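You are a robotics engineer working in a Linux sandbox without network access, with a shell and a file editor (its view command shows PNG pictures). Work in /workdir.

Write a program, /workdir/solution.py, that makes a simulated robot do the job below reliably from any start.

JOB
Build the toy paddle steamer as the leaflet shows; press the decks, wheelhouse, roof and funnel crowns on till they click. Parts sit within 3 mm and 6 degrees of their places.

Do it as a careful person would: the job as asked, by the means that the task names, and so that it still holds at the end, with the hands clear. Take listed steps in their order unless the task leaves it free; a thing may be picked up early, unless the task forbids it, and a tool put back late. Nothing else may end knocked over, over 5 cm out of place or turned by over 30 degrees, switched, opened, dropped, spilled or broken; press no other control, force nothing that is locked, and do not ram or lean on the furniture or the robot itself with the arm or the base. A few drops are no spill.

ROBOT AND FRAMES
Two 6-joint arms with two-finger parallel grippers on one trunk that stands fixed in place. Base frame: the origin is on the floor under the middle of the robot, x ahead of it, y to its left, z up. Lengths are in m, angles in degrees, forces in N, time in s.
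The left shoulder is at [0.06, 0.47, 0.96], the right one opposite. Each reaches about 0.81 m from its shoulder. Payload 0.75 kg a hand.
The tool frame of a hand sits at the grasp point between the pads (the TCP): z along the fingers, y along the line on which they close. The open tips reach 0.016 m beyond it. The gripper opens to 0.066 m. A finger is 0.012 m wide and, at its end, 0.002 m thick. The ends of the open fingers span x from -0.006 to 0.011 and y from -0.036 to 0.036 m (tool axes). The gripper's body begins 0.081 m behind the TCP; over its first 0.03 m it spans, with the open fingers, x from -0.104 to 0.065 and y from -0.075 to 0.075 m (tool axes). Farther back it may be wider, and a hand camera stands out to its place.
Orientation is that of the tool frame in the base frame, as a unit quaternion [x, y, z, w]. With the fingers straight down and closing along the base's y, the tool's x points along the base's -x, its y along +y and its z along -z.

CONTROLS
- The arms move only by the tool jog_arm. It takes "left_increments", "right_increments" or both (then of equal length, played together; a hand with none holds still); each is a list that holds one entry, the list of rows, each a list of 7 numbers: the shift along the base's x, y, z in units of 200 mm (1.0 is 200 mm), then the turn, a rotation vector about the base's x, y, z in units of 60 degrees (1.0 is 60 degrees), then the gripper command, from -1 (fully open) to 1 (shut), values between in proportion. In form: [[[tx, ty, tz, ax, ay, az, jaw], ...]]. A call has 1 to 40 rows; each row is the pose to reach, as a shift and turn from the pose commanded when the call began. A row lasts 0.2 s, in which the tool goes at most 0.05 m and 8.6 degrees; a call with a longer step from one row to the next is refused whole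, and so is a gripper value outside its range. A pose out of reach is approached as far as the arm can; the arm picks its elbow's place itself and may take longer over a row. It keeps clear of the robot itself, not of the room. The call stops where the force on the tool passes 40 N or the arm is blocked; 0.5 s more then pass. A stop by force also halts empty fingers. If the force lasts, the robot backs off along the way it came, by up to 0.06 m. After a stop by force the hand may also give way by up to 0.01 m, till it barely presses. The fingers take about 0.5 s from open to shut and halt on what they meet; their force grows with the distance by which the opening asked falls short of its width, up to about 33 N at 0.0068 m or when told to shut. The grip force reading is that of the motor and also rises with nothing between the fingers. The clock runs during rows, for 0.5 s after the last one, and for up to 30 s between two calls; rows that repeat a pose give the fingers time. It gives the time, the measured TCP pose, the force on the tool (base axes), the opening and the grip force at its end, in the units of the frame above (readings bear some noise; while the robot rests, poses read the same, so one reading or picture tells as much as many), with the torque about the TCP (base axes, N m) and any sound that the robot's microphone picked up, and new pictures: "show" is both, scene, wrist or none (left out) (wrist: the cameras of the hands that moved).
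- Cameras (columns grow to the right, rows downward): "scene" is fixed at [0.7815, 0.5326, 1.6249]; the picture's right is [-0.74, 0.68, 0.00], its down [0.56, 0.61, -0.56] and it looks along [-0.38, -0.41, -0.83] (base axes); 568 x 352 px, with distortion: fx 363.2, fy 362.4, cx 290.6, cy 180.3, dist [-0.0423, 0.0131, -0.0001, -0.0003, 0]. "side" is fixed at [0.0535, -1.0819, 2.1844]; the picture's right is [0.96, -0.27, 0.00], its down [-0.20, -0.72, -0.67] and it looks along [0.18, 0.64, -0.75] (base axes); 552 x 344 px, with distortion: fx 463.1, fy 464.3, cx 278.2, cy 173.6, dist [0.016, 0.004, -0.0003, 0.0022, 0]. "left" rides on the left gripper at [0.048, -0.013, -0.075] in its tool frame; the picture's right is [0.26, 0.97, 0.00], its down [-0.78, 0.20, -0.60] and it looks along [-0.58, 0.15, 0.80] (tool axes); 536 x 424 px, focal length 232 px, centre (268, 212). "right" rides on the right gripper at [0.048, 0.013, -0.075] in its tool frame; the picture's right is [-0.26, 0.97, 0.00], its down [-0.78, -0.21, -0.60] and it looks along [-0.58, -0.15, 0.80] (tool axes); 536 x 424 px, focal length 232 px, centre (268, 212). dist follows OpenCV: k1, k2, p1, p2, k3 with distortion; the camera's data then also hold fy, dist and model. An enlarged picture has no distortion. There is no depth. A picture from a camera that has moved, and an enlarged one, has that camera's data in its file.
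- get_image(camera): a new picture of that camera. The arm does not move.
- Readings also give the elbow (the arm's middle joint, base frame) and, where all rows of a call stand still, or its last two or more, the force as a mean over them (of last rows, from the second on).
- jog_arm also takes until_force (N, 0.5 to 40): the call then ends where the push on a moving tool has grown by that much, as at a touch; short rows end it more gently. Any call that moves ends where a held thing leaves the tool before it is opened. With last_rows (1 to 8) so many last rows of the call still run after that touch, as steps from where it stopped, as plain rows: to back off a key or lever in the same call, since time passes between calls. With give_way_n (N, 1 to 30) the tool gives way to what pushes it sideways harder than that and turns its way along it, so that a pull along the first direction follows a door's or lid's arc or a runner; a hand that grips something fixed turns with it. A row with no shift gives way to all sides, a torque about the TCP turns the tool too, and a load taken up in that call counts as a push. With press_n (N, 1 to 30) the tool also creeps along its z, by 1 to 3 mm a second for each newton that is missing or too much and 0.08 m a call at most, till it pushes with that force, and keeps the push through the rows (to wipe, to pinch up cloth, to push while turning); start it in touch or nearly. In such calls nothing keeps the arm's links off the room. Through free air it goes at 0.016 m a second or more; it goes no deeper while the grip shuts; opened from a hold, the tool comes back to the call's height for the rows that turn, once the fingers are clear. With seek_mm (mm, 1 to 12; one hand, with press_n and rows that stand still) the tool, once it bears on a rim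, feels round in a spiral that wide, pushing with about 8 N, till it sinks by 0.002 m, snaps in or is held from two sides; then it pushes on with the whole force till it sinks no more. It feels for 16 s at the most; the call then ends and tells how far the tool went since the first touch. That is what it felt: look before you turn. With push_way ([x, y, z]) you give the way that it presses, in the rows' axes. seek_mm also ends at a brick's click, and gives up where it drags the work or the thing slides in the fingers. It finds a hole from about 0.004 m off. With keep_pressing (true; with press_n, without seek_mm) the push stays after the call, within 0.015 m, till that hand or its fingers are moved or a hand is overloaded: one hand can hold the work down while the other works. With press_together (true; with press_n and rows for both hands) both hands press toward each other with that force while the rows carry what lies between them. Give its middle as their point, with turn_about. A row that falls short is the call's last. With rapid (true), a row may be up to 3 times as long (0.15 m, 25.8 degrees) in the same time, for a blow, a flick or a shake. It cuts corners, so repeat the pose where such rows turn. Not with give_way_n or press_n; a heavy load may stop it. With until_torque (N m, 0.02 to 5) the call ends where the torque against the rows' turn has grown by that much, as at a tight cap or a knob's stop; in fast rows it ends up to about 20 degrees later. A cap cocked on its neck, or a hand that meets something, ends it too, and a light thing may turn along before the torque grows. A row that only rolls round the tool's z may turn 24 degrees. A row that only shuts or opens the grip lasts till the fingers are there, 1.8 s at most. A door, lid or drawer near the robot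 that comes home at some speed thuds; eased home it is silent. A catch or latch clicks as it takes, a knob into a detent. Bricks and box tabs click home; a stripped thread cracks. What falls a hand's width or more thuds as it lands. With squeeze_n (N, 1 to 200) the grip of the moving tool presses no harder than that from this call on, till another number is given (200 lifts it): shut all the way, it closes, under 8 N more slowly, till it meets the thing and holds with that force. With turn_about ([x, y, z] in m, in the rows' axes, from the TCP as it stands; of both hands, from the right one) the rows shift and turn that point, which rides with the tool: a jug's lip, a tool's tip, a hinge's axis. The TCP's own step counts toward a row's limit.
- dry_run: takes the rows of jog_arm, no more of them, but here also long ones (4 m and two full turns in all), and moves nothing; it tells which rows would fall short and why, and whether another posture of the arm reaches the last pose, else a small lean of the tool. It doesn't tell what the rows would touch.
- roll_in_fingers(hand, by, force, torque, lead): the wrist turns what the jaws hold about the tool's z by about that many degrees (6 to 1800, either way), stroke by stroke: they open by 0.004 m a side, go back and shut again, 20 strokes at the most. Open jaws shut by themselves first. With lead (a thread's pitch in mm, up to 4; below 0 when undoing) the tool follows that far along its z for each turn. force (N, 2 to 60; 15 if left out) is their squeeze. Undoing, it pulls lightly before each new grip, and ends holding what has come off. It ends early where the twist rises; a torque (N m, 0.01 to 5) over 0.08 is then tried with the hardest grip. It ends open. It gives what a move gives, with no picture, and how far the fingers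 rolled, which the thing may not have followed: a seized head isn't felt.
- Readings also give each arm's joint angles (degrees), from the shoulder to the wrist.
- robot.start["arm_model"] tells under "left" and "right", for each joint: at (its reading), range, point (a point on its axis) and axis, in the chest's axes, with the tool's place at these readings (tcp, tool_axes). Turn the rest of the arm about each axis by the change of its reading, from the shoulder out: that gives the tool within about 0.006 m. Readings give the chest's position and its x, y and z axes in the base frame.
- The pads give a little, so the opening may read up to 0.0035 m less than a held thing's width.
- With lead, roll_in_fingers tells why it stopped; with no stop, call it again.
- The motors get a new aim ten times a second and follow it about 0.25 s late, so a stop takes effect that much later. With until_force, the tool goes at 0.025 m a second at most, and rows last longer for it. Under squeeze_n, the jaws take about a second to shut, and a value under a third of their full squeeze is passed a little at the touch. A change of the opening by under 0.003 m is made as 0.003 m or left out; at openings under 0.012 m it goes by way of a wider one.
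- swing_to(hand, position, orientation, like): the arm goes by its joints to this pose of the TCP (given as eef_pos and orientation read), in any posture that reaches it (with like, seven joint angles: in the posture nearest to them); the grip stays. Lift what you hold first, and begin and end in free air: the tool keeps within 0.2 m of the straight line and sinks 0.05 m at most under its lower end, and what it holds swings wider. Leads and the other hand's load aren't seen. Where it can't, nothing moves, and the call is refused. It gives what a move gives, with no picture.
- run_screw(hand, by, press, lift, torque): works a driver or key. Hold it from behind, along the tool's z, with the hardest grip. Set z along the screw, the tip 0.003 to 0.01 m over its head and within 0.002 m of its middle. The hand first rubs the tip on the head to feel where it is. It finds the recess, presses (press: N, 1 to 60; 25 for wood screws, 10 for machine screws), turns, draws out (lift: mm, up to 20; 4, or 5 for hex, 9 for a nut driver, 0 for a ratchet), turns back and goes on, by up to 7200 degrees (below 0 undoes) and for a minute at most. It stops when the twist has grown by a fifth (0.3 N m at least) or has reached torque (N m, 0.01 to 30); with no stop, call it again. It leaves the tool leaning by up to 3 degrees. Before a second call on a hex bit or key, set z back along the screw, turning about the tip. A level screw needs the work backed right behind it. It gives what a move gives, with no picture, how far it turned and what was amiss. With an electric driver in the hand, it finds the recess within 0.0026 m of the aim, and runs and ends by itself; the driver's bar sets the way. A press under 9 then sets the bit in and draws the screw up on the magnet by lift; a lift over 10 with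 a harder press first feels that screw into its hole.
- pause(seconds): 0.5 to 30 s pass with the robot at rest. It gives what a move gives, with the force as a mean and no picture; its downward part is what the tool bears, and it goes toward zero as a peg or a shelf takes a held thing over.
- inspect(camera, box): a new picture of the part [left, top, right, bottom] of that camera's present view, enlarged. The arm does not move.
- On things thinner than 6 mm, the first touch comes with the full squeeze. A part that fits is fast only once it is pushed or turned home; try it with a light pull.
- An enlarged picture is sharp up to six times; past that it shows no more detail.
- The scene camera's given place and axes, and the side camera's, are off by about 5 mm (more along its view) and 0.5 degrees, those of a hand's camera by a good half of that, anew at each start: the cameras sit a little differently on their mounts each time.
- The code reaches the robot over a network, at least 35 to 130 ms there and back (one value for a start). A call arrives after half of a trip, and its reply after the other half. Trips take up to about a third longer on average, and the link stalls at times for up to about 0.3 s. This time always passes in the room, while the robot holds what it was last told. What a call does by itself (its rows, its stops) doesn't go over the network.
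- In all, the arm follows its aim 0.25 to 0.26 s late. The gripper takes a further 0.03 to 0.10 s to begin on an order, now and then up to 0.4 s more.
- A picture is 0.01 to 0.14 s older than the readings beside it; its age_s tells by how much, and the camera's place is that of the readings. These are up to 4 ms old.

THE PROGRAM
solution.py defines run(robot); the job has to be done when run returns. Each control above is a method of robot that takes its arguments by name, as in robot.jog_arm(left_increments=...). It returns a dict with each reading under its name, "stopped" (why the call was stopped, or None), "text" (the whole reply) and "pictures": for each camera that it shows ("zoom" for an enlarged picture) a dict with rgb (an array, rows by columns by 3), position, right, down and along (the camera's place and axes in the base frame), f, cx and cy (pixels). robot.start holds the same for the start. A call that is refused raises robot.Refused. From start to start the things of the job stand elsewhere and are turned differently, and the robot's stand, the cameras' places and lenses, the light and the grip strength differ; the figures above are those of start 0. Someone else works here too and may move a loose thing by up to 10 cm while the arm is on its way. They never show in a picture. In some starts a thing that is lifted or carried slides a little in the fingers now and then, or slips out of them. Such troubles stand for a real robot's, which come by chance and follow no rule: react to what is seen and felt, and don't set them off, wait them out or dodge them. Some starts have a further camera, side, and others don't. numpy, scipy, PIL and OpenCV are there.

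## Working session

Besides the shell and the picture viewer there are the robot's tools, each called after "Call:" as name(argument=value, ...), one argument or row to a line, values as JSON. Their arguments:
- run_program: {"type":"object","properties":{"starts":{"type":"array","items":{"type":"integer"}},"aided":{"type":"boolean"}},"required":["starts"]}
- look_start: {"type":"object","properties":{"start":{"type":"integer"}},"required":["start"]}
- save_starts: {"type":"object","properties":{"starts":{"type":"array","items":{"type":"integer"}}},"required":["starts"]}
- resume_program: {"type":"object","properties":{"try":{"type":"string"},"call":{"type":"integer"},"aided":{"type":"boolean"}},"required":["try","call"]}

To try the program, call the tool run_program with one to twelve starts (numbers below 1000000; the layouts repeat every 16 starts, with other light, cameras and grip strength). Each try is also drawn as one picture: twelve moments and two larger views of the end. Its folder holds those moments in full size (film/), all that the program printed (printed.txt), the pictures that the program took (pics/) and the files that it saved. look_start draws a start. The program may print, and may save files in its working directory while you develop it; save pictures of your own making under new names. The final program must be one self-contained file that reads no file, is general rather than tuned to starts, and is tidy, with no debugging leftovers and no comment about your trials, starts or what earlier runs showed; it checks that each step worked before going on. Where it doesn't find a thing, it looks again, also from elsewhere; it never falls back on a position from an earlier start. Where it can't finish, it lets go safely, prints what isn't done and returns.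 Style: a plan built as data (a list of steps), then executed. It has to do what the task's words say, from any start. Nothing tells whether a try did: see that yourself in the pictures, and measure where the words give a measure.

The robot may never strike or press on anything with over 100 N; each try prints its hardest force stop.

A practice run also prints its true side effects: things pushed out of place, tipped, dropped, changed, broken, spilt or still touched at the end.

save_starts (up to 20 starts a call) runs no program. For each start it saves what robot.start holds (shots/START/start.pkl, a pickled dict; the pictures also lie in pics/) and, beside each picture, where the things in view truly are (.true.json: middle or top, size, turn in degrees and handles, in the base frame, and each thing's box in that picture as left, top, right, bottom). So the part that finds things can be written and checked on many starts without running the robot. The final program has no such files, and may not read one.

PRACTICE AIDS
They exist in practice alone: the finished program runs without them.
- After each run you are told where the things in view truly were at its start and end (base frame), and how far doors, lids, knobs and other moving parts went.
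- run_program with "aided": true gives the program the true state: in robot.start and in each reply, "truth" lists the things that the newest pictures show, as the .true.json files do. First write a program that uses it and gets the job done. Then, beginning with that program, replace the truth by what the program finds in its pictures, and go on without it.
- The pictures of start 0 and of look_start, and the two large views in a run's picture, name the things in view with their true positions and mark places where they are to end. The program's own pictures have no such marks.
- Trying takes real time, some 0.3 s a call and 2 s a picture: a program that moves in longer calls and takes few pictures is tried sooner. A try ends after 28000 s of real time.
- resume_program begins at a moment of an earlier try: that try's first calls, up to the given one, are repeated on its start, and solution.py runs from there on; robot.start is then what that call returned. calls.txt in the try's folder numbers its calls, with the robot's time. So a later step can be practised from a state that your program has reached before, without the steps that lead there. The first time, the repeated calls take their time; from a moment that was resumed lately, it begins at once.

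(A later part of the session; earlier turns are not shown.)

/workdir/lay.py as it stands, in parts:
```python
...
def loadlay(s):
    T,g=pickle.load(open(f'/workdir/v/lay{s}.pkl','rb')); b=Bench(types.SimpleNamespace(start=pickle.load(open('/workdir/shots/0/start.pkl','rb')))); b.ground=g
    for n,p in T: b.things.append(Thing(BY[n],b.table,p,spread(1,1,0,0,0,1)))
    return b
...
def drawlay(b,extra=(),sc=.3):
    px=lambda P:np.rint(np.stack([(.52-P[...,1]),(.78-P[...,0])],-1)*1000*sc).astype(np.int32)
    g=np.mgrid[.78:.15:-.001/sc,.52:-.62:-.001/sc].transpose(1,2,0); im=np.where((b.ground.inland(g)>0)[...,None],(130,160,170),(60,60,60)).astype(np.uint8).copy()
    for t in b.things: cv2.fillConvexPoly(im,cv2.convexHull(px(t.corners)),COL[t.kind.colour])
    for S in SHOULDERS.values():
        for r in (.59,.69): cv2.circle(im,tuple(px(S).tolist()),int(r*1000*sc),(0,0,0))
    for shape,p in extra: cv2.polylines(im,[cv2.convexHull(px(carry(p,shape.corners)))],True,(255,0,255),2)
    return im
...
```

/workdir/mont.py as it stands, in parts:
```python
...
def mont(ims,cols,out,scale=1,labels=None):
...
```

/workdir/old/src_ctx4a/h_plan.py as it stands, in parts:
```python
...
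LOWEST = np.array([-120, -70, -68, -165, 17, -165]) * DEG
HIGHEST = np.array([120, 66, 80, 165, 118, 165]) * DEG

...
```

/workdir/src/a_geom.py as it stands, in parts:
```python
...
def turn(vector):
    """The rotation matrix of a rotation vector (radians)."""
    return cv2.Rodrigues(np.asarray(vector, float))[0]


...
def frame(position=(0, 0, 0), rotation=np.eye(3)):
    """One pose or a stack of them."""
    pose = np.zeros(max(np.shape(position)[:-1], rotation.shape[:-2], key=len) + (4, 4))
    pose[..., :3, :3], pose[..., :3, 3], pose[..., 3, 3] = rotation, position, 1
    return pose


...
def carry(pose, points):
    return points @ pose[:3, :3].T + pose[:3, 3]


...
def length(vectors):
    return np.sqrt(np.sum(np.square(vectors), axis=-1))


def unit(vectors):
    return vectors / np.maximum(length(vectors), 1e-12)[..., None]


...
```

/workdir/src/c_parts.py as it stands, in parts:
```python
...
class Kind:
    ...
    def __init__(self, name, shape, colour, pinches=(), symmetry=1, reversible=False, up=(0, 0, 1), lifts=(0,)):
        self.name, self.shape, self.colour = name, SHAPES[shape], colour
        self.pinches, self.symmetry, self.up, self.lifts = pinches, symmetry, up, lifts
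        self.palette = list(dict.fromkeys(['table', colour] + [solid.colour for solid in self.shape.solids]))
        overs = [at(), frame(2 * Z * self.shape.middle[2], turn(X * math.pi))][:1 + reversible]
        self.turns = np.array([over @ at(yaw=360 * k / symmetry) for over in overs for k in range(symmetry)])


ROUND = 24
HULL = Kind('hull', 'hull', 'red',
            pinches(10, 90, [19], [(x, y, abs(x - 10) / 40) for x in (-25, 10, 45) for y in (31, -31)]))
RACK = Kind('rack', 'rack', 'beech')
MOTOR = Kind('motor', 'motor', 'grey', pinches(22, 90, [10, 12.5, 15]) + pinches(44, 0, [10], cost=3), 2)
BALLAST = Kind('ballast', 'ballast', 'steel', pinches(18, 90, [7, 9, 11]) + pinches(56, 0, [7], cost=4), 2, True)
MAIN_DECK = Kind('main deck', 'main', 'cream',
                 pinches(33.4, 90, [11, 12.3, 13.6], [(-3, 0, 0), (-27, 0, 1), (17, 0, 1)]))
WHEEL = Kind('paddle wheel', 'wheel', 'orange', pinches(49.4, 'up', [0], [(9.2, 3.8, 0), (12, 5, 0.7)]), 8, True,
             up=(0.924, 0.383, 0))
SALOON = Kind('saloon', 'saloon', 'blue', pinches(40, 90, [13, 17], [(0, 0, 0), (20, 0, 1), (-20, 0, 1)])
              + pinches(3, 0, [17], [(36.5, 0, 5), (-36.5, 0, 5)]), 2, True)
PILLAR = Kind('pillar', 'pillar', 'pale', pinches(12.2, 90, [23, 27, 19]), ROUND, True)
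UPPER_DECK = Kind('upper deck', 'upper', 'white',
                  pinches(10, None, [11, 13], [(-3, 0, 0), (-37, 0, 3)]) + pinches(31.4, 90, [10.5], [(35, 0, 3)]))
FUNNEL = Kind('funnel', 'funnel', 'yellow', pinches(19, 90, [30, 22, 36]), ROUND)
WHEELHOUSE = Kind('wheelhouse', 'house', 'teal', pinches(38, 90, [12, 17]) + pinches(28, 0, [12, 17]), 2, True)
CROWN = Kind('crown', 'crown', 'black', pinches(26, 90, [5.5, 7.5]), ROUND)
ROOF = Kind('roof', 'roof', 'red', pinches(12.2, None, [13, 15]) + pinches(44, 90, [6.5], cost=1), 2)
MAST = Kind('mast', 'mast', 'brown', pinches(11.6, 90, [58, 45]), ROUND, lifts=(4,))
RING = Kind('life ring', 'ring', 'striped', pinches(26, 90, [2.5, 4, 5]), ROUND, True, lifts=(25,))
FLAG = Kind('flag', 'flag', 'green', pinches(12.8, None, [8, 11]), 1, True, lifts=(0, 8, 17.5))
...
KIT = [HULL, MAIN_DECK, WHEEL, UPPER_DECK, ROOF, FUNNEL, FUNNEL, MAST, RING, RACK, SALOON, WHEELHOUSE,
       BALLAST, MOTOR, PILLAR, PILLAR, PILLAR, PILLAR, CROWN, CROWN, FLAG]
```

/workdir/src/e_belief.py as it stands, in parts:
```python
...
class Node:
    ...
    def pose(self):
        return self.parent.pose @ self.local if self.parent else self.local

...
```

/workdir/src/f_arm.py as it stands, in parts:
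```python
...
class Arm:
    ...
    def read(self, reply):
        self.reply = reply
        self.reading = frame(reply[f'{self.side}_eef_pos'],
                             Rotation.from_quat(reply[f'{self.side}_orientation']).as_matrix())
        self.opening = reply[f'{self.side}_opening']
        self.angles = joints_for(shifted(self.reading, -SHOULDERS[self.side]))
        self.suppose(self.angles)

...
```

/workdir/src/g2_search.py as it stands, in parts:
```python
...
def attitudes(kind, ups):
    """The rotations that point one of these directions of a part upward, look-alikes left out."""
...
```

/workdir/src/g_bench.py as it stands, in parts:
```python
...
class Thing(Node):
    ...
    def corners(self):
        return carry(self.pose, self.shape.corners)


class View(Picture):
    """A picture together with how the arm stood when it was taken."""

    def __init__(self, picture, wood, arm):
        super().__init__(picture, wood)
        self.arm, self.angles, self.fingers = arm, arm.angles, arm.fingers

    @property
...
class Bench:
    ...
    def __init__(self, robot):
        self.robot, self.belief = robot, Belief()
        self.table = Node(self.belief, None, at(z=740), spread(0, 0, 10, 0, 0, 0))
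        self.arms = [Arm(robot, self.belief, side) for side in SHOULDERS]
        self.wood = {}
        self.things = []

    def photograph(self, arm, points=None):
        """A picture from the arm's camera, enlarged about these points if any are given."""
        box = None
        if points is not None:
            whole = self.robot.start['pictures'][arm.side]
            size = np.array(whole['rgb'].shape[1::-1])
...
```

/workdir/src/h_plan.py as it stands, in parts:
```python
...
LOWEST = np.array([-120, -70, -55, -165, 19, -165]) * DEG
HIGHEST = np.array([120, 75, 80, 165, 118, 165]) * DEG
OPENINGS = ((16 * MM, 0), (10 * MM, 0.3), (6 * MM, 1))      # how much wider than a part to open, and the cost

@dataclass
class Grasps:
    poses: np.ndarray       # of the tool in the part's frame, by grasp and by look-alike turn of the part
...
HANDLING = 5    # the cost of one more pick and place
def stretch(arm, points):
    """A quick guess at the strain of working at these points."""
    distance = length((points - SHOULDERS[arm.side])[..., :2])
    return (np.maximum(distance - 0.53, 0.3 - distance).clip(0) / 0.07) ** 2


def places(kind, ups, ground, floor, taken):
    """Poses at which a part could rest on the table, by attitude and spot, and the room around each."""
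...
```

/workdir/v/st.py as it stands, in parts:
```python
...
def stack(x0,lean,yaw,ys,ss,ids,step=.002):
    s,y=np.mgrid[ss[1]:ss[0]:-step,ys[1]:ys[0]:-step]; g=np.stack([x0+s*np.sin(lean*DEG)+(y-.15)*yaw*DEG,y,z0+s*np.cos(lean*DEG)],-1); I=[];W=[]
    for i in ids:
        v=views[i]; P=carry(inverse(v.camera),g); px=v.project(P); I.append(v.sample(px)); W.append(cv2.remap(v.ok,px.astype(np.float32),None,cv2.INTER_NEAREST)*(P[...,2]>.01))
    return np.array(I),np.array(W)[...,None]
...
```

```bash
cd /workdir && cat x1.py solution.py det.py lay.py rec.py
```

```text
import os; os.environ['OPENBLAS_NUM_THREADS']='1'
import sys,time,pickle; sys.path[:0]=['/workdir','/workdir/src']
from h_plan import *
import g_bench
from rec import Rec
import pshapes
np.set_printoptions(suppress=True,linewidth=200,precision=2)
U=np.repeat([MM,DEG],3)
KK=dict(hull=HULL,main=MAIN_DECK,upper=UPPER_DECK,saloon=SALOON,house=WHEELHOUSE,roof=ROOF,motor=MOTOR,ballast=BALLAST,pillar=PILLAR,funnel=FUNNEL,crown=CROWN,mast=MAST,flag=FLAG,ring=RING,wheel=WHEEL,rack=RACK)
_fs=fit_shape; FITS=[]
def fs(pic,shape,pose,cov,oth):
    f=_fs(pic,shape,pose,cov,oth)
    if f: FITS.append((f.outline,f.pose))
    return f
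g_bench.fit_shape=fs
class Ex:
    def __init__(s,robot):
        s.r=Rec(robot); s.b=Bench(s.r); s.L,s.R=s.b.arms; os.makedirs('o',exist_ok=True); s.lab=open('lab.pkl','wb')
    def say(s,*a): print(f'[{s.r.n}]',*a,file=open('log.txt','a'))
    def add(s,k,T):
        z=s.z0; t=Thing(KK[k],s.b.table,shifted(T,-Z*z),spread(3,3,.1,.05,.05,2) if k!='wheel' else spread(3,3,.3,1,1,2)); s.b.things.append(t); return t
    def of(s,kind): return [t for t in s.b.things if t.kind is kind]
    def relief(s,but=None,extra=[]): return Relief([(t.shape,t.pose) for t in s.b.things if t is not but]+extra,s.b.table.pose[2,3])
    def look(s,arm,things,points=None,tag=''):
        pic=s.b.photograph(arm,points); FITS.clear(); out=[]; Q={}
        for t in things:
            p=t.seen_from(arm.camera)[0]; q=Q[t]=s.b.measure(pic,t); d=twist_between(p,t.seen_from(arm.camera)[0])/U
            if q is not None: out.append(f'{t.kind.name} {q:.2f} d{length(d[:3]):.1f}/{length(d[3:]):.1f}')
        pickle.dump((s.r.n,tag,arm.side,s.b.wood[arm],arm.opening,inverse(arm.camera.local),arm.camera.pose,[(t.kind.name,t.seen_from(arm.camera)[0],Q.get(t)) for t in s.b.things]),s.lab); s.lab.flush()
        cv2.imwrite(f'o/{s.r.n}.png',pshapes.draw(pic,FITS)); s.say('look',tag,'; '.join(out))
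    def travel(s,arm,pose):
        rel=s.relief(arm.load); pts=hand_points(round(arm.gap/MM))
        if arm.load: pts=np.r_[pts,carry(arm.load.local,arm.load.shape.corners)]
        q1=arm.angles_for(pose); P=np.array([arm.pose_at(q) for q in np.linspace(arm.angles,q1,40)])
        need=P[:,2,3]-rel.headroom(carry_all(P,pts))+0.015
        z=np.minimum(np.maximum.accumulate(need),np.maximum.accumulate(need[::-1])[::-1]); z=np.array([z[max(0,i-3):i+4].max() for i in range(40)])
        P[:,2,3]=np.maximum(P[:,2,3],z)
        arm.follow([*arm.angles_for(P),q1])
    def settle(s,arm,goal,tol=.6,n=3,tag='',speed=.08):
        es=[]
        for i in range(n):
            arm.slide(goal(),speed); e=twist_between(goal(),arm.tool.pose)/U; es.append(e)
            if length(e[:2])<tol and abs(e[2])<2*tol: break
        s.say('settle',tag,*[e[:3].round(1) for e in es])
    def state(s,arm,tag=''):
        r=arm.reply; h=arm.side
        s.say(tag,'open %.1f'%(arm.opening/MM),'gf',r[h+'_grasp_force'],'F',r[h+'_contact_force'],{k:v for k,v in r.items() if not k.startswith(('left_','right_','chest','left joints','right joints')) and k not in('t','text','pictures','truth') and v})
    def plan(s,t,goal,arms=None,lift=0):
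        r0=s.relief(); goal=at(z=lift)@goal; r1=s.relief(t,[(t.shape,goal)]); G=grasps_of(t.kind); best=None
        for arm in arms or s.b.arms:
            c0,k0,g0=grasp_costs(arm,r0,t.kind,t.pose); c1,k1,g1=grasp_costs(arm,r1,t.kind,goal); c=c0+c1+G.costs; i=c.argmin()
            s.say('plan',t.kind.name,arm.side,'%.1f+%.1f (%.1f %.1f)'%(c0[i],c1[i],c0.min(),c1.min()),'tilt %.0f'%(angle_between((t.pose@G.poses[i,k0[i]])[:3,2],-Z)/DEG),g0[i],g1[i])
            if best is None or c[i]<best[0]: best=(c[i],arm,G.poses[i,k0[i]],G.poses[i,k1[i]]@inverse(G.poses[i,k0[i]]),g0[i],g1[i])
        return best[1:] if best[0]<np.inf else None
    def pick(s,arm,t,grasp,gap,**kw):
        arm.gap=gap; g=lambda h=0:(lambda:at(z=h)@t.pose@grasp)
        top=(t.corners[:,2].max()-carry(g()(),PINCH)[2])/MM
        s.travel(arm,g(top+25)()); s.look(arm,[t],t.corners,'hover')
        s.settle(arm,g(top+4),1.5,2,'over'); s.settle(arm,g(),.7,3,'at'); s.look(arm,[t],t.corners,'at')
        arm.grip(0,**kw); s.state(arm,'grip'); t.attach(arm.tool); t.loosen(spread(.7,1,.7,2,2,2)); arm.load=t
        arm.slide(at(z=25)@arm.tool.pose,.06); s.state(arm,'lift'); s.look(arm,[t],t.corners,'held'); s.say('inhand',twist_between(grasp,inverse(t.local))/U)
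    def place(s,arm,t,carrier,seat,depth,gap,lift=0,force=3):
        rnd=len(t.kind.turns)==ROUND
        def err(): return in_axes(carrier.pose[:3,:3].T)@twist_between(carrier.pose@seat,t.pose)/U
        g=lambda h=0:(lambda:at(z=h)@carrier.pose@seat@inverse(t.local))
        chain=[carrier]
        while isinstance(chain[-1].parent,Thing): chain.append(chain[-1].parent)
        s.travel(arm,g(depth+25)()); t.loosen(spread(.3,.3,.3,1,1,1)); s.look(arm,chain[::-1]+[t],None,'wide')
        s.settle(arm,g(depth+7),1.5,2,'over'); s.look(arm,chain[::-1]+[t],np.r_[t.corners,carry(carrier.pose@seat,t.shape.corners)],'over')
        s.settle(arm,g(depth+2),.6,3,'mouth'); s.say('err',err().round(1))
        for h in sorted({max(depth-1.5,lift),max(depth-4,lift),lift})[::-1]:
            arm.slide(g(h)(),.03,False); e=err(); s.say('down to',h,'err',e.round(1),arm.reply[arm.side+'_contact_force'])
            if e[2]>h+2.2:
                s.say('BLOCKED'); break
        if force: arm.push(-Z*force,carry(arm.tool.pose,PINCH)); s.state(arm,'push'); s.say('err',err().round(1))
        chain[-1].loosen(spread(.5,.5,0,0,0,.3)); t.loosen(spread(.5,.5,.5,1,1,1)); s.look(arm,chain[::-1]+[t],t.corners,'in'); s.say('err',err().round(1))
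        return err,chain
    def release(s,arm,t,carrier,gap,err,chain):
        t0=t; arm.push(-Z*0,carry(arm.tool.pose,PINCH),3); s.say('err',err().round(1)); t.attach(carrier); arm.load=None; arm.grip(gap); arm.slide(at(z=25)@arm.tool.pose,.06)
        t.loosen(spread(.5,.5,1.5,1,1,1)); chain[-1].loosen(spread(.5,.5,0,0,0,.3)); s.look(arm,chain[::-1]+[t],t.corners,'after'); s.say('ERR',t.kind.name,err().round(1))
        s.say('truth',[(t['name'],t['centre'],t['yaw'],t['tilt']) for t in s.r.truth if any(w in t['name'] for w in t0.kind.name.split()[-1:]+['hull'])])
    def do(s,t,*a,**kw):
        try: return s.do_(t,*a,**kw)
        except Mishap as m:
            s.say('MISHAP',m); raise
    def do_(s,t,carrier,seat,depth,lift=0,force=3,click=(),arms=None,**kw):
        p=s.plan(t,carrier.pose@seat,arms,lift)
        if not p: return s.say('NO PLAN')
        arm,grasp,sym,g0,g1=p
        for other in s.b.arms:
            if other is not arm and abs(other.reading[1,3])<.39: s.park(other)
        s.pick(arm,t,grasp,g0,**kw); err,chain=s.place(arm,t,carrier,seat@sym,depth,g1,lift,force)
        for f in click:
            arm.push(-Z*f,carry(arm.tool.pose,PINCH),3); s.state(arm,f'push {f}'); s.say('err',err().round(1))
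            if 'click' in arm.reply['text']: break
        s.release(arm,t,carrier,g1,err,chain); t.base=t.base@inverse(sym); return arm
    def park(s,arm):
        m=1 if arm.side=='left' else -1; s.travel(arm,ori(.3,.4*m,1.0,0,0))
    def survey(s):
        s.park(s.R); s.travel(s.L,ori(.33,.08,.98,-20,0)); s.b.photograph(s.L)
        parts=[pshapes.truth_pose(t) for t in s.r.truth if t['tilt']<3 or 'wheel' in t['name']]; s.z0=parts[0][1][2,3]
        parts.append(('rack',[T for k,T in parts if k=='mast'][0]@at(z=-4)))
        for k,T in parts: s.add(k,T)
        s.b.table.put(None,at(z=s.z0/MM),spread(0,0,4,0,0,0))
        order=sorted(s.b.things,key=lambda t:-t.shape.radius+(t.kind is RACK))
        for arm,m in((s.L,1),(s.R,-1)):
            for x,y,z,yaw,t in((0.33,0.08,0.98,-20,0),(0.45,0.08,0.94,-20,18),(0.33,0.24,0.98,-50,0)):
                s.travel(arm,ori(x,m*y,z,m*yaw,t)); s.b.measure_fingers(s.b.photograph(arm)); s.look(arm,order)
            s.park(arm); s.say(arm.linkage.offsets/DEG,s.b.belief.mean[arm.camera.slot]/U)
def ori(x,y,z,yaw,t): return frame((x,y,z),turn(Z*yaw*DEG)@turn(-Y*t*DEG)@np.diag([-1.,1,-1]))
import sys; sys.path.insert(0,'/workdir')
from x1 import *
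def run(robot):
    e=Ex(robot); e.survey(); hull=e.of(HULL)[0]; main=e.of(MAIN_DECK)[0]; A=[e.L]
    try:
      for t,sq,mode in ((main,200,'still'),(main,200,'move'),(main,200,'turn'),(main,8,'still'),(main,8,'turn'),(e.of(SALOON)[0],200,'turn')):
        arm,grasp,sym,g0,g1=e.plan(t,t.pose,A)
        e.pick(arm,t,grasp,g0,squeeze_n=sq); P=arm.tool.pose; out=[]; t0=e.r.t
        for i in range(6):
            d=twist_between(grasp,inverse(t.local))/U; out.append('%.1fs %.1f'%(e.r.t-t0,d[2]))
            if d[2]>2.5: break
            if mode=='still': arm.send([arm.command]*4)
            else: arm.follow([arm.angles_for(nudged(P,np.r_[0,-.04*(mode=='move'),0,0,0,-.2*(mode=='turn')]*(1-i%2)))])
            t.loosen(spread(1,1,1,2,2,2)); e.look(arm,[t],t.corners)
        e.say('RES',t.kind.name,sq,mode,arm.opening,out)
        arm.slide(P); arm.slide(at(z=(e.b.table.pose[2,3]-t.pose[2,3])/MM+1)@arm.tool.pose,.04,False); t.attach(e.b.table); arm.load=None; arm.grip(g0); arm.slide(at(z=25)@arm.tool.pose); t.loosen(spread(1,1,2,2,2,2)); e.look(arm,[t],t.corners)
    except Mishap as m: e.say('RES',m,out)
    e.park(e.L)
from x1 import *
import glob,types
LAY=pickle.load(open('/workdir/layouts.pkl','rb'))
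def replay(s):
    st,log=pickle.load(open(glob.glob(f'/workdir/runs/01[67]_start{s}/log.pkl')[0],'rb'))
    b=Bench(types.SimpleNamespace(start=st)); views=[]
    for i,l in list(enumerate(log))[::4]:
        arm=b.arms[l['hand']=='right']; arm.read(l['read']); b.wood.setdefault(arm,wood_colour(l)); views.append(View(sharpened(l,[(m['box'],m) for m in log[i+1:i+3]]),b.wood[arm],arm)); l['box'] or b.measure_fingers(views[-1])
    return b,views
UP=((0,0,1),)
def truthdist(s,kind,pose):
    P=[T for k,T in map(pshapes.truth_pose,LAY[s]) if KK[k] is kind]
    return min([length((T-pose)[:2,3])/MM for T in P] or [-1])
if __name__=='__main__':
  for s in [int(a) for a in sys.argv[1:] if a!='-v']:
    b,views=replay(s); print('== layout',s); ground=Ground(views,[],.74)
    for kind,n in ((HULL,1),(MAIN_DECK,1),(SALOON,1),(WHEELHOUSE,1),(WHEEL,1),(UPPER_DECK,1),(ROOF,1),(FUNNEL,2),(MAST,1),(BALLAST,1),(PILLAR,4),(RING,1),(MOTOR,1),(CROWN,2),(FLAG,1)):
        t0=time.time(); fl=b.table.pose[2,3]; ups=((.92,.38,0),) if kind is WHEEL else UP; lifts={MAST:[4],RING:[25],FLAG:[0,8,17]}.get(kind,[0])
        clues=[Clues(v,kind,b.things) for v in views]
        if kind is HULL: R=sorted([f for c in clues for f in search([c],ground,fl,ups,lifts)[:1]],key=lambda f:-f[0])[:3]
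        else: R=search(clues,ground,fl,ups,lifts)
        t1=time.time(); Q=[]
        out=[]; got=0; bad=False
        for sc,p in R:
            t=adopt(b,clues,p,spread(*([15,15] if kind is HULL else [4,4]),.1,.05,.05,5) if kind is not WHEEL else spread(4,4,1,12,12,5),max(.35,.8-sc)); got+=bool(t)
            d=truthdist(s,kind,t.pose if t else p); out.append(f'{sc:.2f}({d:.0f})'+f'q{np.mean(b.qualities[:3]):.2f}'+'X'*(not t)); bad|=bool(t) and (d>25 and kind is not CROWN or sc+np.mean(b.qualities[:3])<.95) or not t
            if got==n: break
        if kind is HULL: ground=Ground(views,b.things,b.table.pose[2,3])
        if kind is RING and got and any(t.kind is MAST for t in b.things):
            m,r=[[t for t in b.things if t.kind is k][0].local[:3,3] for k in (MAST,RING)]; t=Thing(RACK,b.table,at(*m[:2]/MM,0,math.atan2(*(r-m)[1::-1])/DEG),spread(3,3,.1,.05,.05,2)); b.things.append(t); Q.append(np.mean([x for x in [b.measure(v,t) for v in views] if x is not None] or [0]))
        if bad or got<n or '-v' in sys.argv: print(f'{kind.name:12s}',*out[:n+2])
    pickle.dump(([(t.kind.name,t.local) for t in b.things],Ground(views,b.things,b.table.pose[2,3])),open(f'v/lay{s}.pkl','wb'))
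from x1 import *
from mont import mont
import c_parts,types
BY={k.name:k for k in vars(c_parts).values() if isinstance(k,Kind)}
def loadlay(s):
    T,g=pickle.load(open(f'/workdir/v/lay{s}.pkl','rb')); b=Bench(types.SimpleNamespace(start=pickle.load(open('/workdir/shots/0/start.pkl','rb')))); b.ground=g
    for n,p in T: b.things.append(Thing(BY[n],b.table,p,spread(1,1,0,0,0,1)))
    return b
COL=dict(red=(0,0,200),cream=(120,220,230),blue=(200,60,0),teal=(150,150,0),orange=(0,120,255),white=(255,255,255),pale=(255,255,255),yellow=(0,200,255),brown=(20,60,110),steel=(200,200,200),striped=(150,150,255),grey=(90,90,90),black=(0,0,0),green=(0,170,0),beech=(90,140,190))
def drawlay(b,extra=(),sc=.3):
    px=lambda P:np.rint(np.stack([(.52-P[...,1]),(.78-P[...,0])],-1)*1000*sc).astype(np.int32)
    g=np.mgrid[.78:.15:-.001/sc,.52:-.62:-.001/sc].transpose(1,2,0); im=np.where((b.ground.inland(g)>0)[...,None],(130,160,170),(60,60,60)).astype(np.uint8).copy()
    for t in b.things: cv2.fillConvexPoly(im,cv2.convexHull(px(t.corners)),COL[t.kind.colour])
    for S in SHOULDERS.values():
        for r in (.59,.69): cv2.circle(im,tuple(px(S).tolist()),int(r*1000*sc),(0,0,0))
    for shape,p in extra: cv2.polylines(im,[cv2.convexHull(px(carry(p,shape.corners)))],True,(255,0,255),2)
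    return im
if __name__=='__main__': mont([drawlay(loadlay(s)) for s in range(16)],4,'v/a.png',1,range(16))
"""Recording wrapper for development."""
import pickle
class Rec:
    def __init__(s,robot):
        s.r=robot; s.start=robot.start; s.Refused=robot.Refused; s.f=open('rec.pkl','wb'); s.n=0; s.truth=robot.start.get('truth'); s.t=0
        pickle.dump(('start',{},dict(robot.start)),s.f)
    def __getattr__(s,name):
        def call(**kw):
            out=getattr(s.r,name)(**kw); s.n+=1; s.t=out.get('t',s.t)
            if out.get('truth'): s.truth=out['truth']
            pickle.dump((name,kw,dict(out)),s.f); s.f.flush(); return out
        return call
def records(path):
    f=open(path,'rb')
    while True:
        try: yield pickle.load(f)
        except EOFError: return
```

View /workdir/start0/pics/000_scene.png

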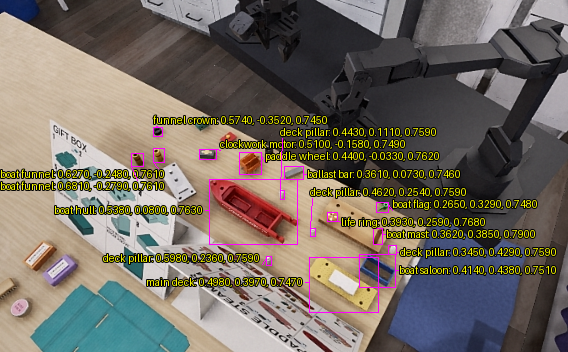

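View /workdir/v/a.png

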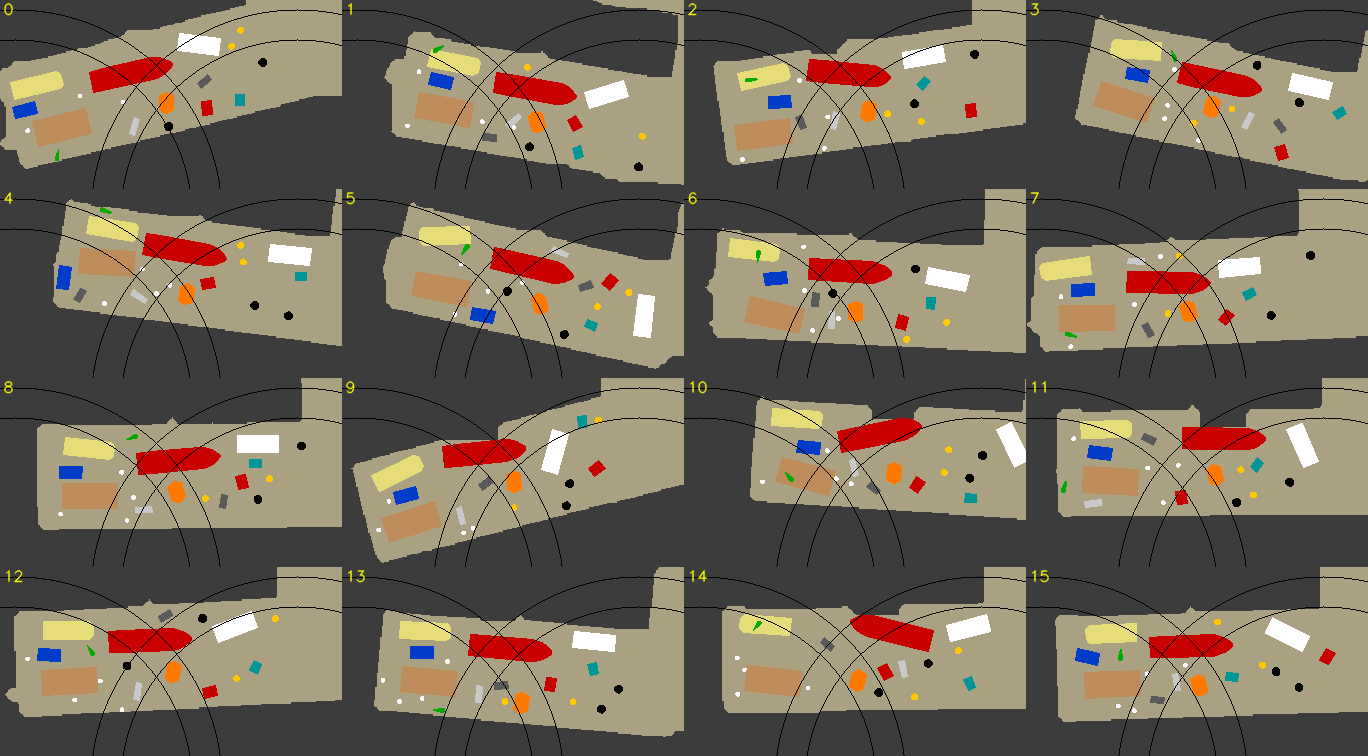

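```bash
cd /workdir && cp -r src old/src_ctx5a && python - <<'EOF'
import re
def sub(f,a,b):
    s=open(f).read(); assert a in s,(f,a); open(f,'w').write(s.replace(a,b,1))
sub('src/h_plan.py','HIGHEST = np.array([120, 75,','HIGHEST = np.array([120, 66,')
sub('src/g_bench.py','''        return carry(self.pose, self.shape.corners)
''','''        return carry(self.pose, self.shape.corners)

    @property
    def middle(self):
        return carry(self.pose, self.shape.middle)

    @property
    def upright(self):
        return abs(self.pose[2, 2]) > 0.95
''')
sub('src/g_bench.py','''        self.things = []
''','''        self.things = []
        self.ground = None

    @property
    def floor(self):
        return self.table.pose[2, 3]
''')
sub('src/c_parts.py','''for k in range(symmetry)])

''','''for k in range(symmetry)])

    @functools.cached_property
    def rests(self):
        """Every direction of the part that can point up while it lies on the table."""
        planes, ups = ConvexHull(self.shape.corners - self.shape.corners.mean(0)).equations, [self.up]
        for plane in planes[np.argsort(-planes[:, 3])]:
            balanced = (planes[:, :3] @ (-plane[3] * plane[:3]) + planes[:, 3]).max() < 1e-6
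            if balanced and (self.turns[:, :3, :3] @ -plane[:3] @ np.transpose(ups)).max() < 0.75:
                ups.append(tuple(-plane[:3]))
        return tuple(ups)

''')
sub('src/c_parts.py','''CROWN, CROWN, FLAG]
''','''CROWN, CROWN, FLAG]


# ---------------------------------------------------------------- the leaflet

@dataclass(eq=False)
class Step:
    """Fit a part of some kind to an earlier one."""
    name: str
    kind: Kind
    onto: str
    seat: np.ndarray        # the part's pose on that one
    depth: float            # how far it goes in (mm)
    click: bool = False     # whether it has to be pressed home
    drop: float = 0         # how far above its seat it is let go (mm)


PLAN = [
    Step('motor', MOTOR, 'hull', at(-56, 0, 4), 8),
    Step('ballast', BALLAST, 'hull', at(32, 0, 4), 8, drop=3),
    Step('main deck', MAIN_DECK, 'hull', at(-4.2, 0, 28), 8, click=True),
    Step('paddle wheel', WHEEL, 'hull', at(-124, 0, 27.5) @ frame(rotation=turn(X * 90 * DEG)) @ at(yaw=67.5), 11, drop=3),
    Step('saloon', SALOON, 'main deck', at(-5, 0, 8), 9.4),
    Step('aft port pillar', PILLAR, 'main deck', at(-64, 19, 0.7), 7.3),
    Step('aft starboard pillar', PILLAR, 'main deck', at(-64, -19, 0.7), 7.3),
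    Step('forward port pillar', PILLAR, 'main deck', at(54, 19, 0.7), 7.3),
    Step('forward starboard pillar', PILLAR, 'main deck', at(54, -19, 0.7), 7.3),
    Step('upper deck', UPPER_DECK, 'main deck', at(-5, 0, 34), 6.7, click=True),
    Step('aft funnel', FUNNEL, 'upper deck', at(-37, 0, 7), 13),
    Step('forward funnel', FUNNEL, 'upper deck', at(-3, 0, 7), 13),
    Step('wheelhouse', WHEELHOUSE, 'upper deck', at(35, 0, 7), 6, click=True),
    Step('aft crown', CROWN, 'aft funnel', at(0, 0, 37), 7, click=True),
    Step('forward crown', CROWN, 'forward funnel', at(0, 0, 37), 7, click=True),
    Step('roof', ROOF, 'wheelhouse', at(0, 0, 18), 6, click=True),
    Step('mast', MAST, 'hull', at(94, 0, 22), 14),
    Step('life ring', RING, 'hull', at(120, 0, 36), 12, drop=2),
    Step('flag', FLAG, 'mast', at(0, 0, 76), 18),
]

# Where each part belongs in the hull's frame.
BERTHS = functools.reduce(lambda berths, step: berths | {step.name: berths[step.onto] @ step.seat}, PLAN, {'hull': at()})
''')
s=open('src/h_plan.py').read()
s=s.replace('''@dataclass
class Leg:''','''def berth_gap(sites, thing):
    """How much room, beyond what the hand needs, a loose part has beside a hull at each of these sites."""
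    outline = thing.corners[ConvexHull(thing.corners[:, :2]).vertices]
    local = (np.r_[outline, (outline + np.roll(outline, 1, 0)) / 2] - sites[..., None, :3, 3]) @ sites[..., :3, :3]
    gap = length(np.stack([local[..., 0] - local[..., 0].clip(-125 * MM, 102 * MM), local[..., 1]], -1)).min(-1) - 36 * MM
    built = itertools.takewhile(lambda step: step.kind is not thing.kind, PLAN)
    return gap - 14 * MM - 0.25 * max((BERTHS[step.name][2, 3] for step in built), default=0)


def building_site(bench, hull):
    """Where the hull should stand for the arms to reach all seats with the least handling."""
    loose = [thing for thing in bench.things if thing.kind not in (HULL, RACK)]
    sites, room = places(HULL, (HULL.up,), bench.ground, bench.floor,
                         [thing.corners for thing in bench.things if thing.kind is RACK])
    costs = np.r_[0, HANDLING + 8 * np.exp(-room[room > 15 * MM] / 0.022)]
    sites = np.r_[[hull.pose], sites[room > 15 * MM]]
    costs += (np.arccos(np.clip(sites[:, :3, 0] @ hull.pose[:3, 0], -1, 1)) / (70 * DEG)) ** 2
    for kind in {step.kind for step in PLAN}:
        for thing, step in zip((thing for thing in loose if thing.kind is kind), (step for step in PLAN if step.kind is kind)):
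            fetch = np.array([[stretch(arm, thing.middle)] for arm in bench.arms])
            bring = np.array([stretch(arm, (sites @ BERTHS[step.name])[:, :3, 3]) for arm in bench.arms])
            passed = fetch.min() + bring.min(0) + HANDLING * {MAST: 20, PILLAR: 4}.get(kind, 2)
            direct = (fetch + bring).min(0) + HANDLING * 2 * np.exp(-berth_gap(sites, thing).clip(0) / 0.012)
            costs += np.where(berth_gap(sites, thing) > 0, np.minimum(direct, passed), passed + (kind is MAIN_DECK) * 20)
    bench.site_costs = costs  # DEV
    return sites[costs.argmin()]


@dataclass
class Leg:''')
open('src/h_plan.py','w').write(s)
EOF
cat > tp.py <<'EOF'
from lay import *
for k in set(KIT): print(k.name,np.array(k.rests).round(2).tolist(),len(attitudes(k,k.rests)))
ims=[]
for s in range(16):
    b=loadlay(s); t0=time.time(); hull=b.things[0]; site=building_site(b,hull)
    print(s,'%.1fs'%(time.time()-t0),'stay %.0f best %.0f'%(b.site_costs[0],b.site_costs.min()),[t.kind.name for t in b.things if t.kind not in(HULL,RACK) and berth_gap(site,t)<0])
    ims.append(drawlay(b,[(hull.shape,site)]))
mont(ims,4,'v/a.png',1,range(16))
EOF
python tp.py
```

```text
life ring [[0.0, 0.0, 1.0], [-0.38, 0.92, -0.0]] 10
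hull [[0.0, 0.0, 1.0], [0.05, -0.0, -1.0], [-0.27, 0.96, 0.0], [-0.27, -0.96, 0.0], [-1.0, -0.0, -0.0], [1.0, 0.0, 0.0]] 216
flag [[0.0, 0.0, 1.0], [0.16, -0.99, -0.0], [-0.79, -0.61, -0.0]] 78
upper deck [[0.0, 0.0, 1.0], [0.0, 0.0, -1.0]] 72
roof [[0.0, 0.0, 1.0], [0.0, -0.0, -1.0], [0.7, 0.0, 0.72]] 71
rack [[0.0, 0.0, 1.0], [-0.03, 0.17, -0.98]] 72
saloon [[0.0, 0.0, 1.0], [-0.0, 1.0, 0.0], [1.0, -0.0, 0.0]] 54
crown [[0.0, 0.0, 1.0], [0.0, -0.0, -1.0], [0.61, 0.79, -0.0]] 20
main deck [[0.0, 0.0, 1.0], [-0.0, 0.0, -1.0], [-0.0, -1.0, 0.0], [-0.0, 1.0, -0.0], [-1.0, -0.0, -0.0], [1.0, 0.0, 0.0]] 216
paddle wheel [[0.92, 0.38, 0.0], [0.18, 0.43, 0.88]] 54
funnel [[0.0, 0.0, 1.0], [0.38, 0.92, 0.01], [-0.0, 0.0, -1.0]] 34
motor [[0.0, 0.0, 1.0], [-0.0, -0.0, -1.0], [-0.0, -1.0, 0.0], [1.0, 0.0, -0.0]] 100
mast [[0.0, 0.0, 1.0], [0.61, 0.79, -0.0], [-0.0, -0.0, -1.0]] 38
ballast [[0.0, 0.0, 1.0], [0.0, 1.0, -0.0], [1.0, 0.0, -0.0]] 54
wheelhouse [[0.0, 0.0, 1.0], [1.0, -0.0, 0.0], [0.0, -1.0, -0.0]] 51
pillar [[0.0, 0.0, 1.0], [0.61, -0.79, -0.0]] 14
0 1.9s stay 114 best 68 ['paddle wheel', 'ballast', 'crown']
1 1.2s stay 104 best 83 ['funnel']
2 1.4s stay 115 best 59 ['paddle wheel']
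3 0.9s stay 127 best 75 []
4 0.9s stay 172 best 107 ['paddle wheel', 'roof', 'ballast', 'pillar']
5 0.9s stay 118 best 64 ['saloon', 'paddle wheel', 'crown']
6 1.4s stay 86 best 52 ['paddle wheel']
7 1.7s stay 73 best 59 ['paddle wheel', 'funnel']
8 1.3s stay 87 best 51 ['paddle wheel', 'ballast']
9 1.4s stay 85 best 54 ['paddle wheel', 'funnel', 'motor']
10 0.8s stay 131 best 88 []
11 1.2s stay 161 best 73 ['paddle wheel', 'roof', 'pillar']
12 1.5s stay 126 best 64 ['paddle wheel', 'ballast']
13 1.0s stay 81 best 55 ['ballast', 'motor']
14 1.1s stay 127 best 56 ['paddle wheel', 'roof']
15 1.3s stay 119 best 63 ['wheelhouse', 'paddle wheel', 'ballast', 'motor']
```

View /workdir/v/a.png

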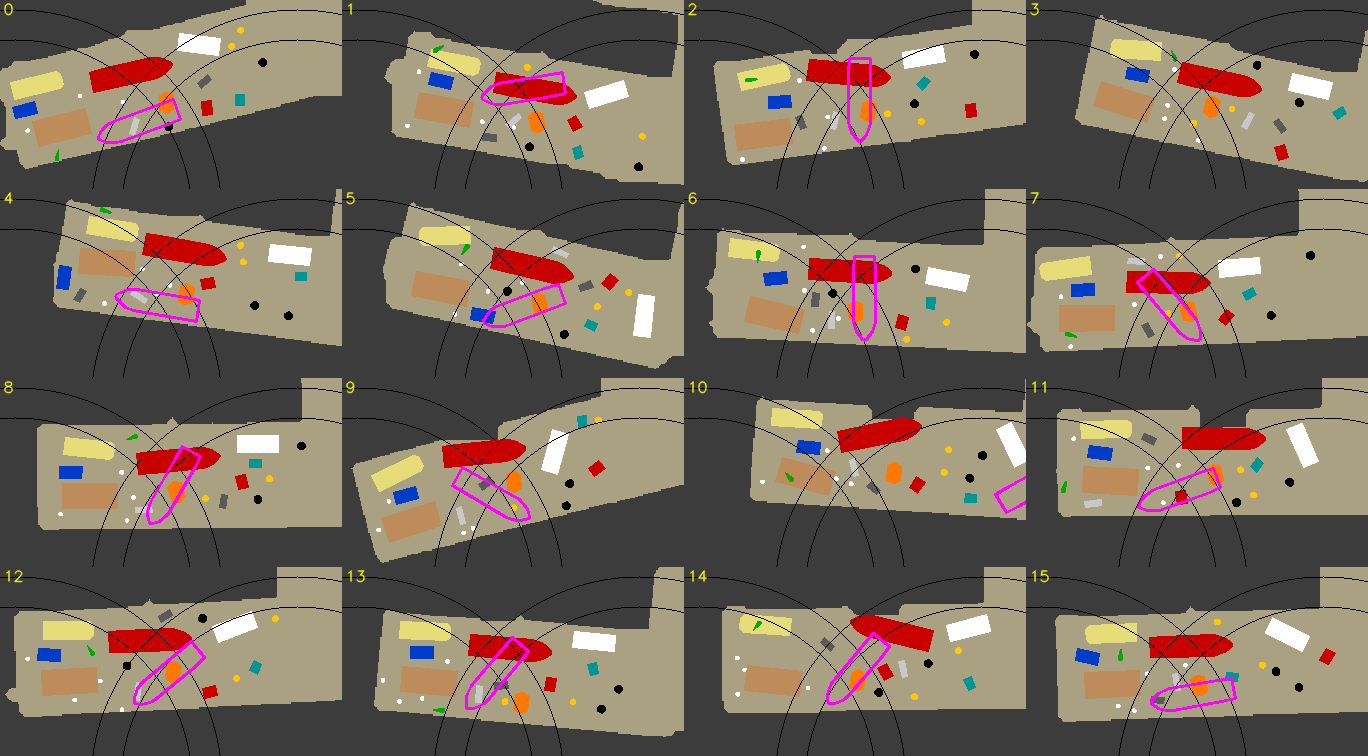

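```bash
cd /workdir && cat > ed.py <<'EOF'
def sub(f,a,b):
    f='/workdir/src/'+f if '/' not in f else f
    s=open(f).read(); assert s.count(a)==1,(f,s.count(a),a); open(f,'w').write(s.replace(a,b,1))
def between(f,a,z,b):
    f='/workdir/src/'+f if '/' not in f else f
    s=open(f).read(); i=s.index(a); j=s.index(z,i+1) if z else len(s); open(f,'w').write(s[:i]+b+s[j:])
EOF
python - <<'EOF'
from ed import *
between('h_plan.py','def stretch(','def places(','''def stretch(arm, points, axes=None):
    """A quick guess at the strain of working at these points, the hand leaning only along `axes` if given."""
    offset = (points - SHOULDERS[arm.side])[..., :2]
    way, least = unit(offset) if axes is None else axes[..., :2], np.inf
    for tilt in range(-50, 51, 10):
        wrist = length(offset - 0.215 * math.sin(tilt * DEG) * way)
        least = np.minimum(least, (tilt / 22) ** 2 + np.exp(np.maximum(wrist - 0.565, 0.25 - wrist) / 0.015))
    return least


''')
between('h_plan.py','            fetch = np.array([[stretch','    bench.site_costs','''            berths, square = sites @ BERTHS[step.name], kind in (MOTOR, BALLAST, MAIN_DECK, WHEEL, SALOON)
            fetch = np.array([[stretch(arm, thing.middle)] for arm in bench.arms])
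            bring = np.array([stretch(arm, berths[:, :3, 3], sites[:, :3, 0] if square else None) for arm in bench.arms])
            passed = 2 * (fetch.min() + bring.min(0)) + HANDLING * {MAST: 20, PILLAR: 4, MAIN_DECK: 6}.get(kind, 2)
            gap = berth_gap(sites, thing)
            direct = 2 * np.maximum(fetch, bring).min(0) + HANDLING * 2 * np.exp(-gap.clip(0) / 0.012)
            costs += np.where(gap > 0, np.minimum(direct, passed), passed)
''')
EOF
sed -i '/^for k in set(KIT)/d' tp.py; python tp.py; python - <<'EOF'
from lay import *
for s in (3,10): print([t.kind.name for t in loadlay(s).things])
EOF
```

```text
0 1.3s stay 144 best 73 ['paddle wheel', 'ballast', 'crown']
1 0.9s stay 227 best 104 ['paddle wheel', 'ballast', 'pillar', 'motor']
2 1.1s stay 187 best 77 ['paddle wheel', 'ballast']
3 0.8s stay 253 best 91 ['paddle wheel', 'funnel']
4 0.8s stay 325 best 121 ['paddle wheel', 'roof', 'ballast', 'pillar']
5 0.7s stay 251 best 69 ['saloon', 'paddle wheel', 'crown']
6 1.1s stay 128 best 76 ['paddle wheel']
7 1.3s stay 92 best 70 ['paddle wheel', 'funnel']
8 1.0s stay 207 best 64 ['paddle wheel', 'ballast']
9 1.2s stay 124 best 62 ['funnel', 'motor']
10 0.6s stay 322 best 134 ['paddle wheel', 'ballast', 'pillar', 'motor']
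11 0.9s stay 307 best 79 ['paddle wheel', 'roof', 'pillar']
12 1.2s stay 174 best 79 ['paddle wheel', 'ballast']
13 0.8s stay 135 best 69 ['ballast', 'motor']
14 0.9s stay 187 best 71 ['paddle wheel', 'roof']
15 1.0s stay 159 best 70 ['wheelhouse', 'paddle wheel', 'ballast', 'motor']
['hull', 'main deck', 'saloon', 'wheelhouse', 'paddle wheel', 'upper deck', 'roof', 'funnel', 'funnel', 'mast', 'ballast', 'pillar', 'pillar', 'pillar', 'pillar', 'life ring', 'rack', 'motor', 'crown', 'crown', 'flag']
['hull', 'main deck', 'saloon', 'wheelhouse', 'paddle wheel', 'upper deck', 'roof', 'funnel', 'funnel', 'mast', 'ballast', 'pillar', 'pillar', 'pillar', 'pillar', 'life ring', 'rack', 'motor', 'crown', 'crown', 'flag']
```

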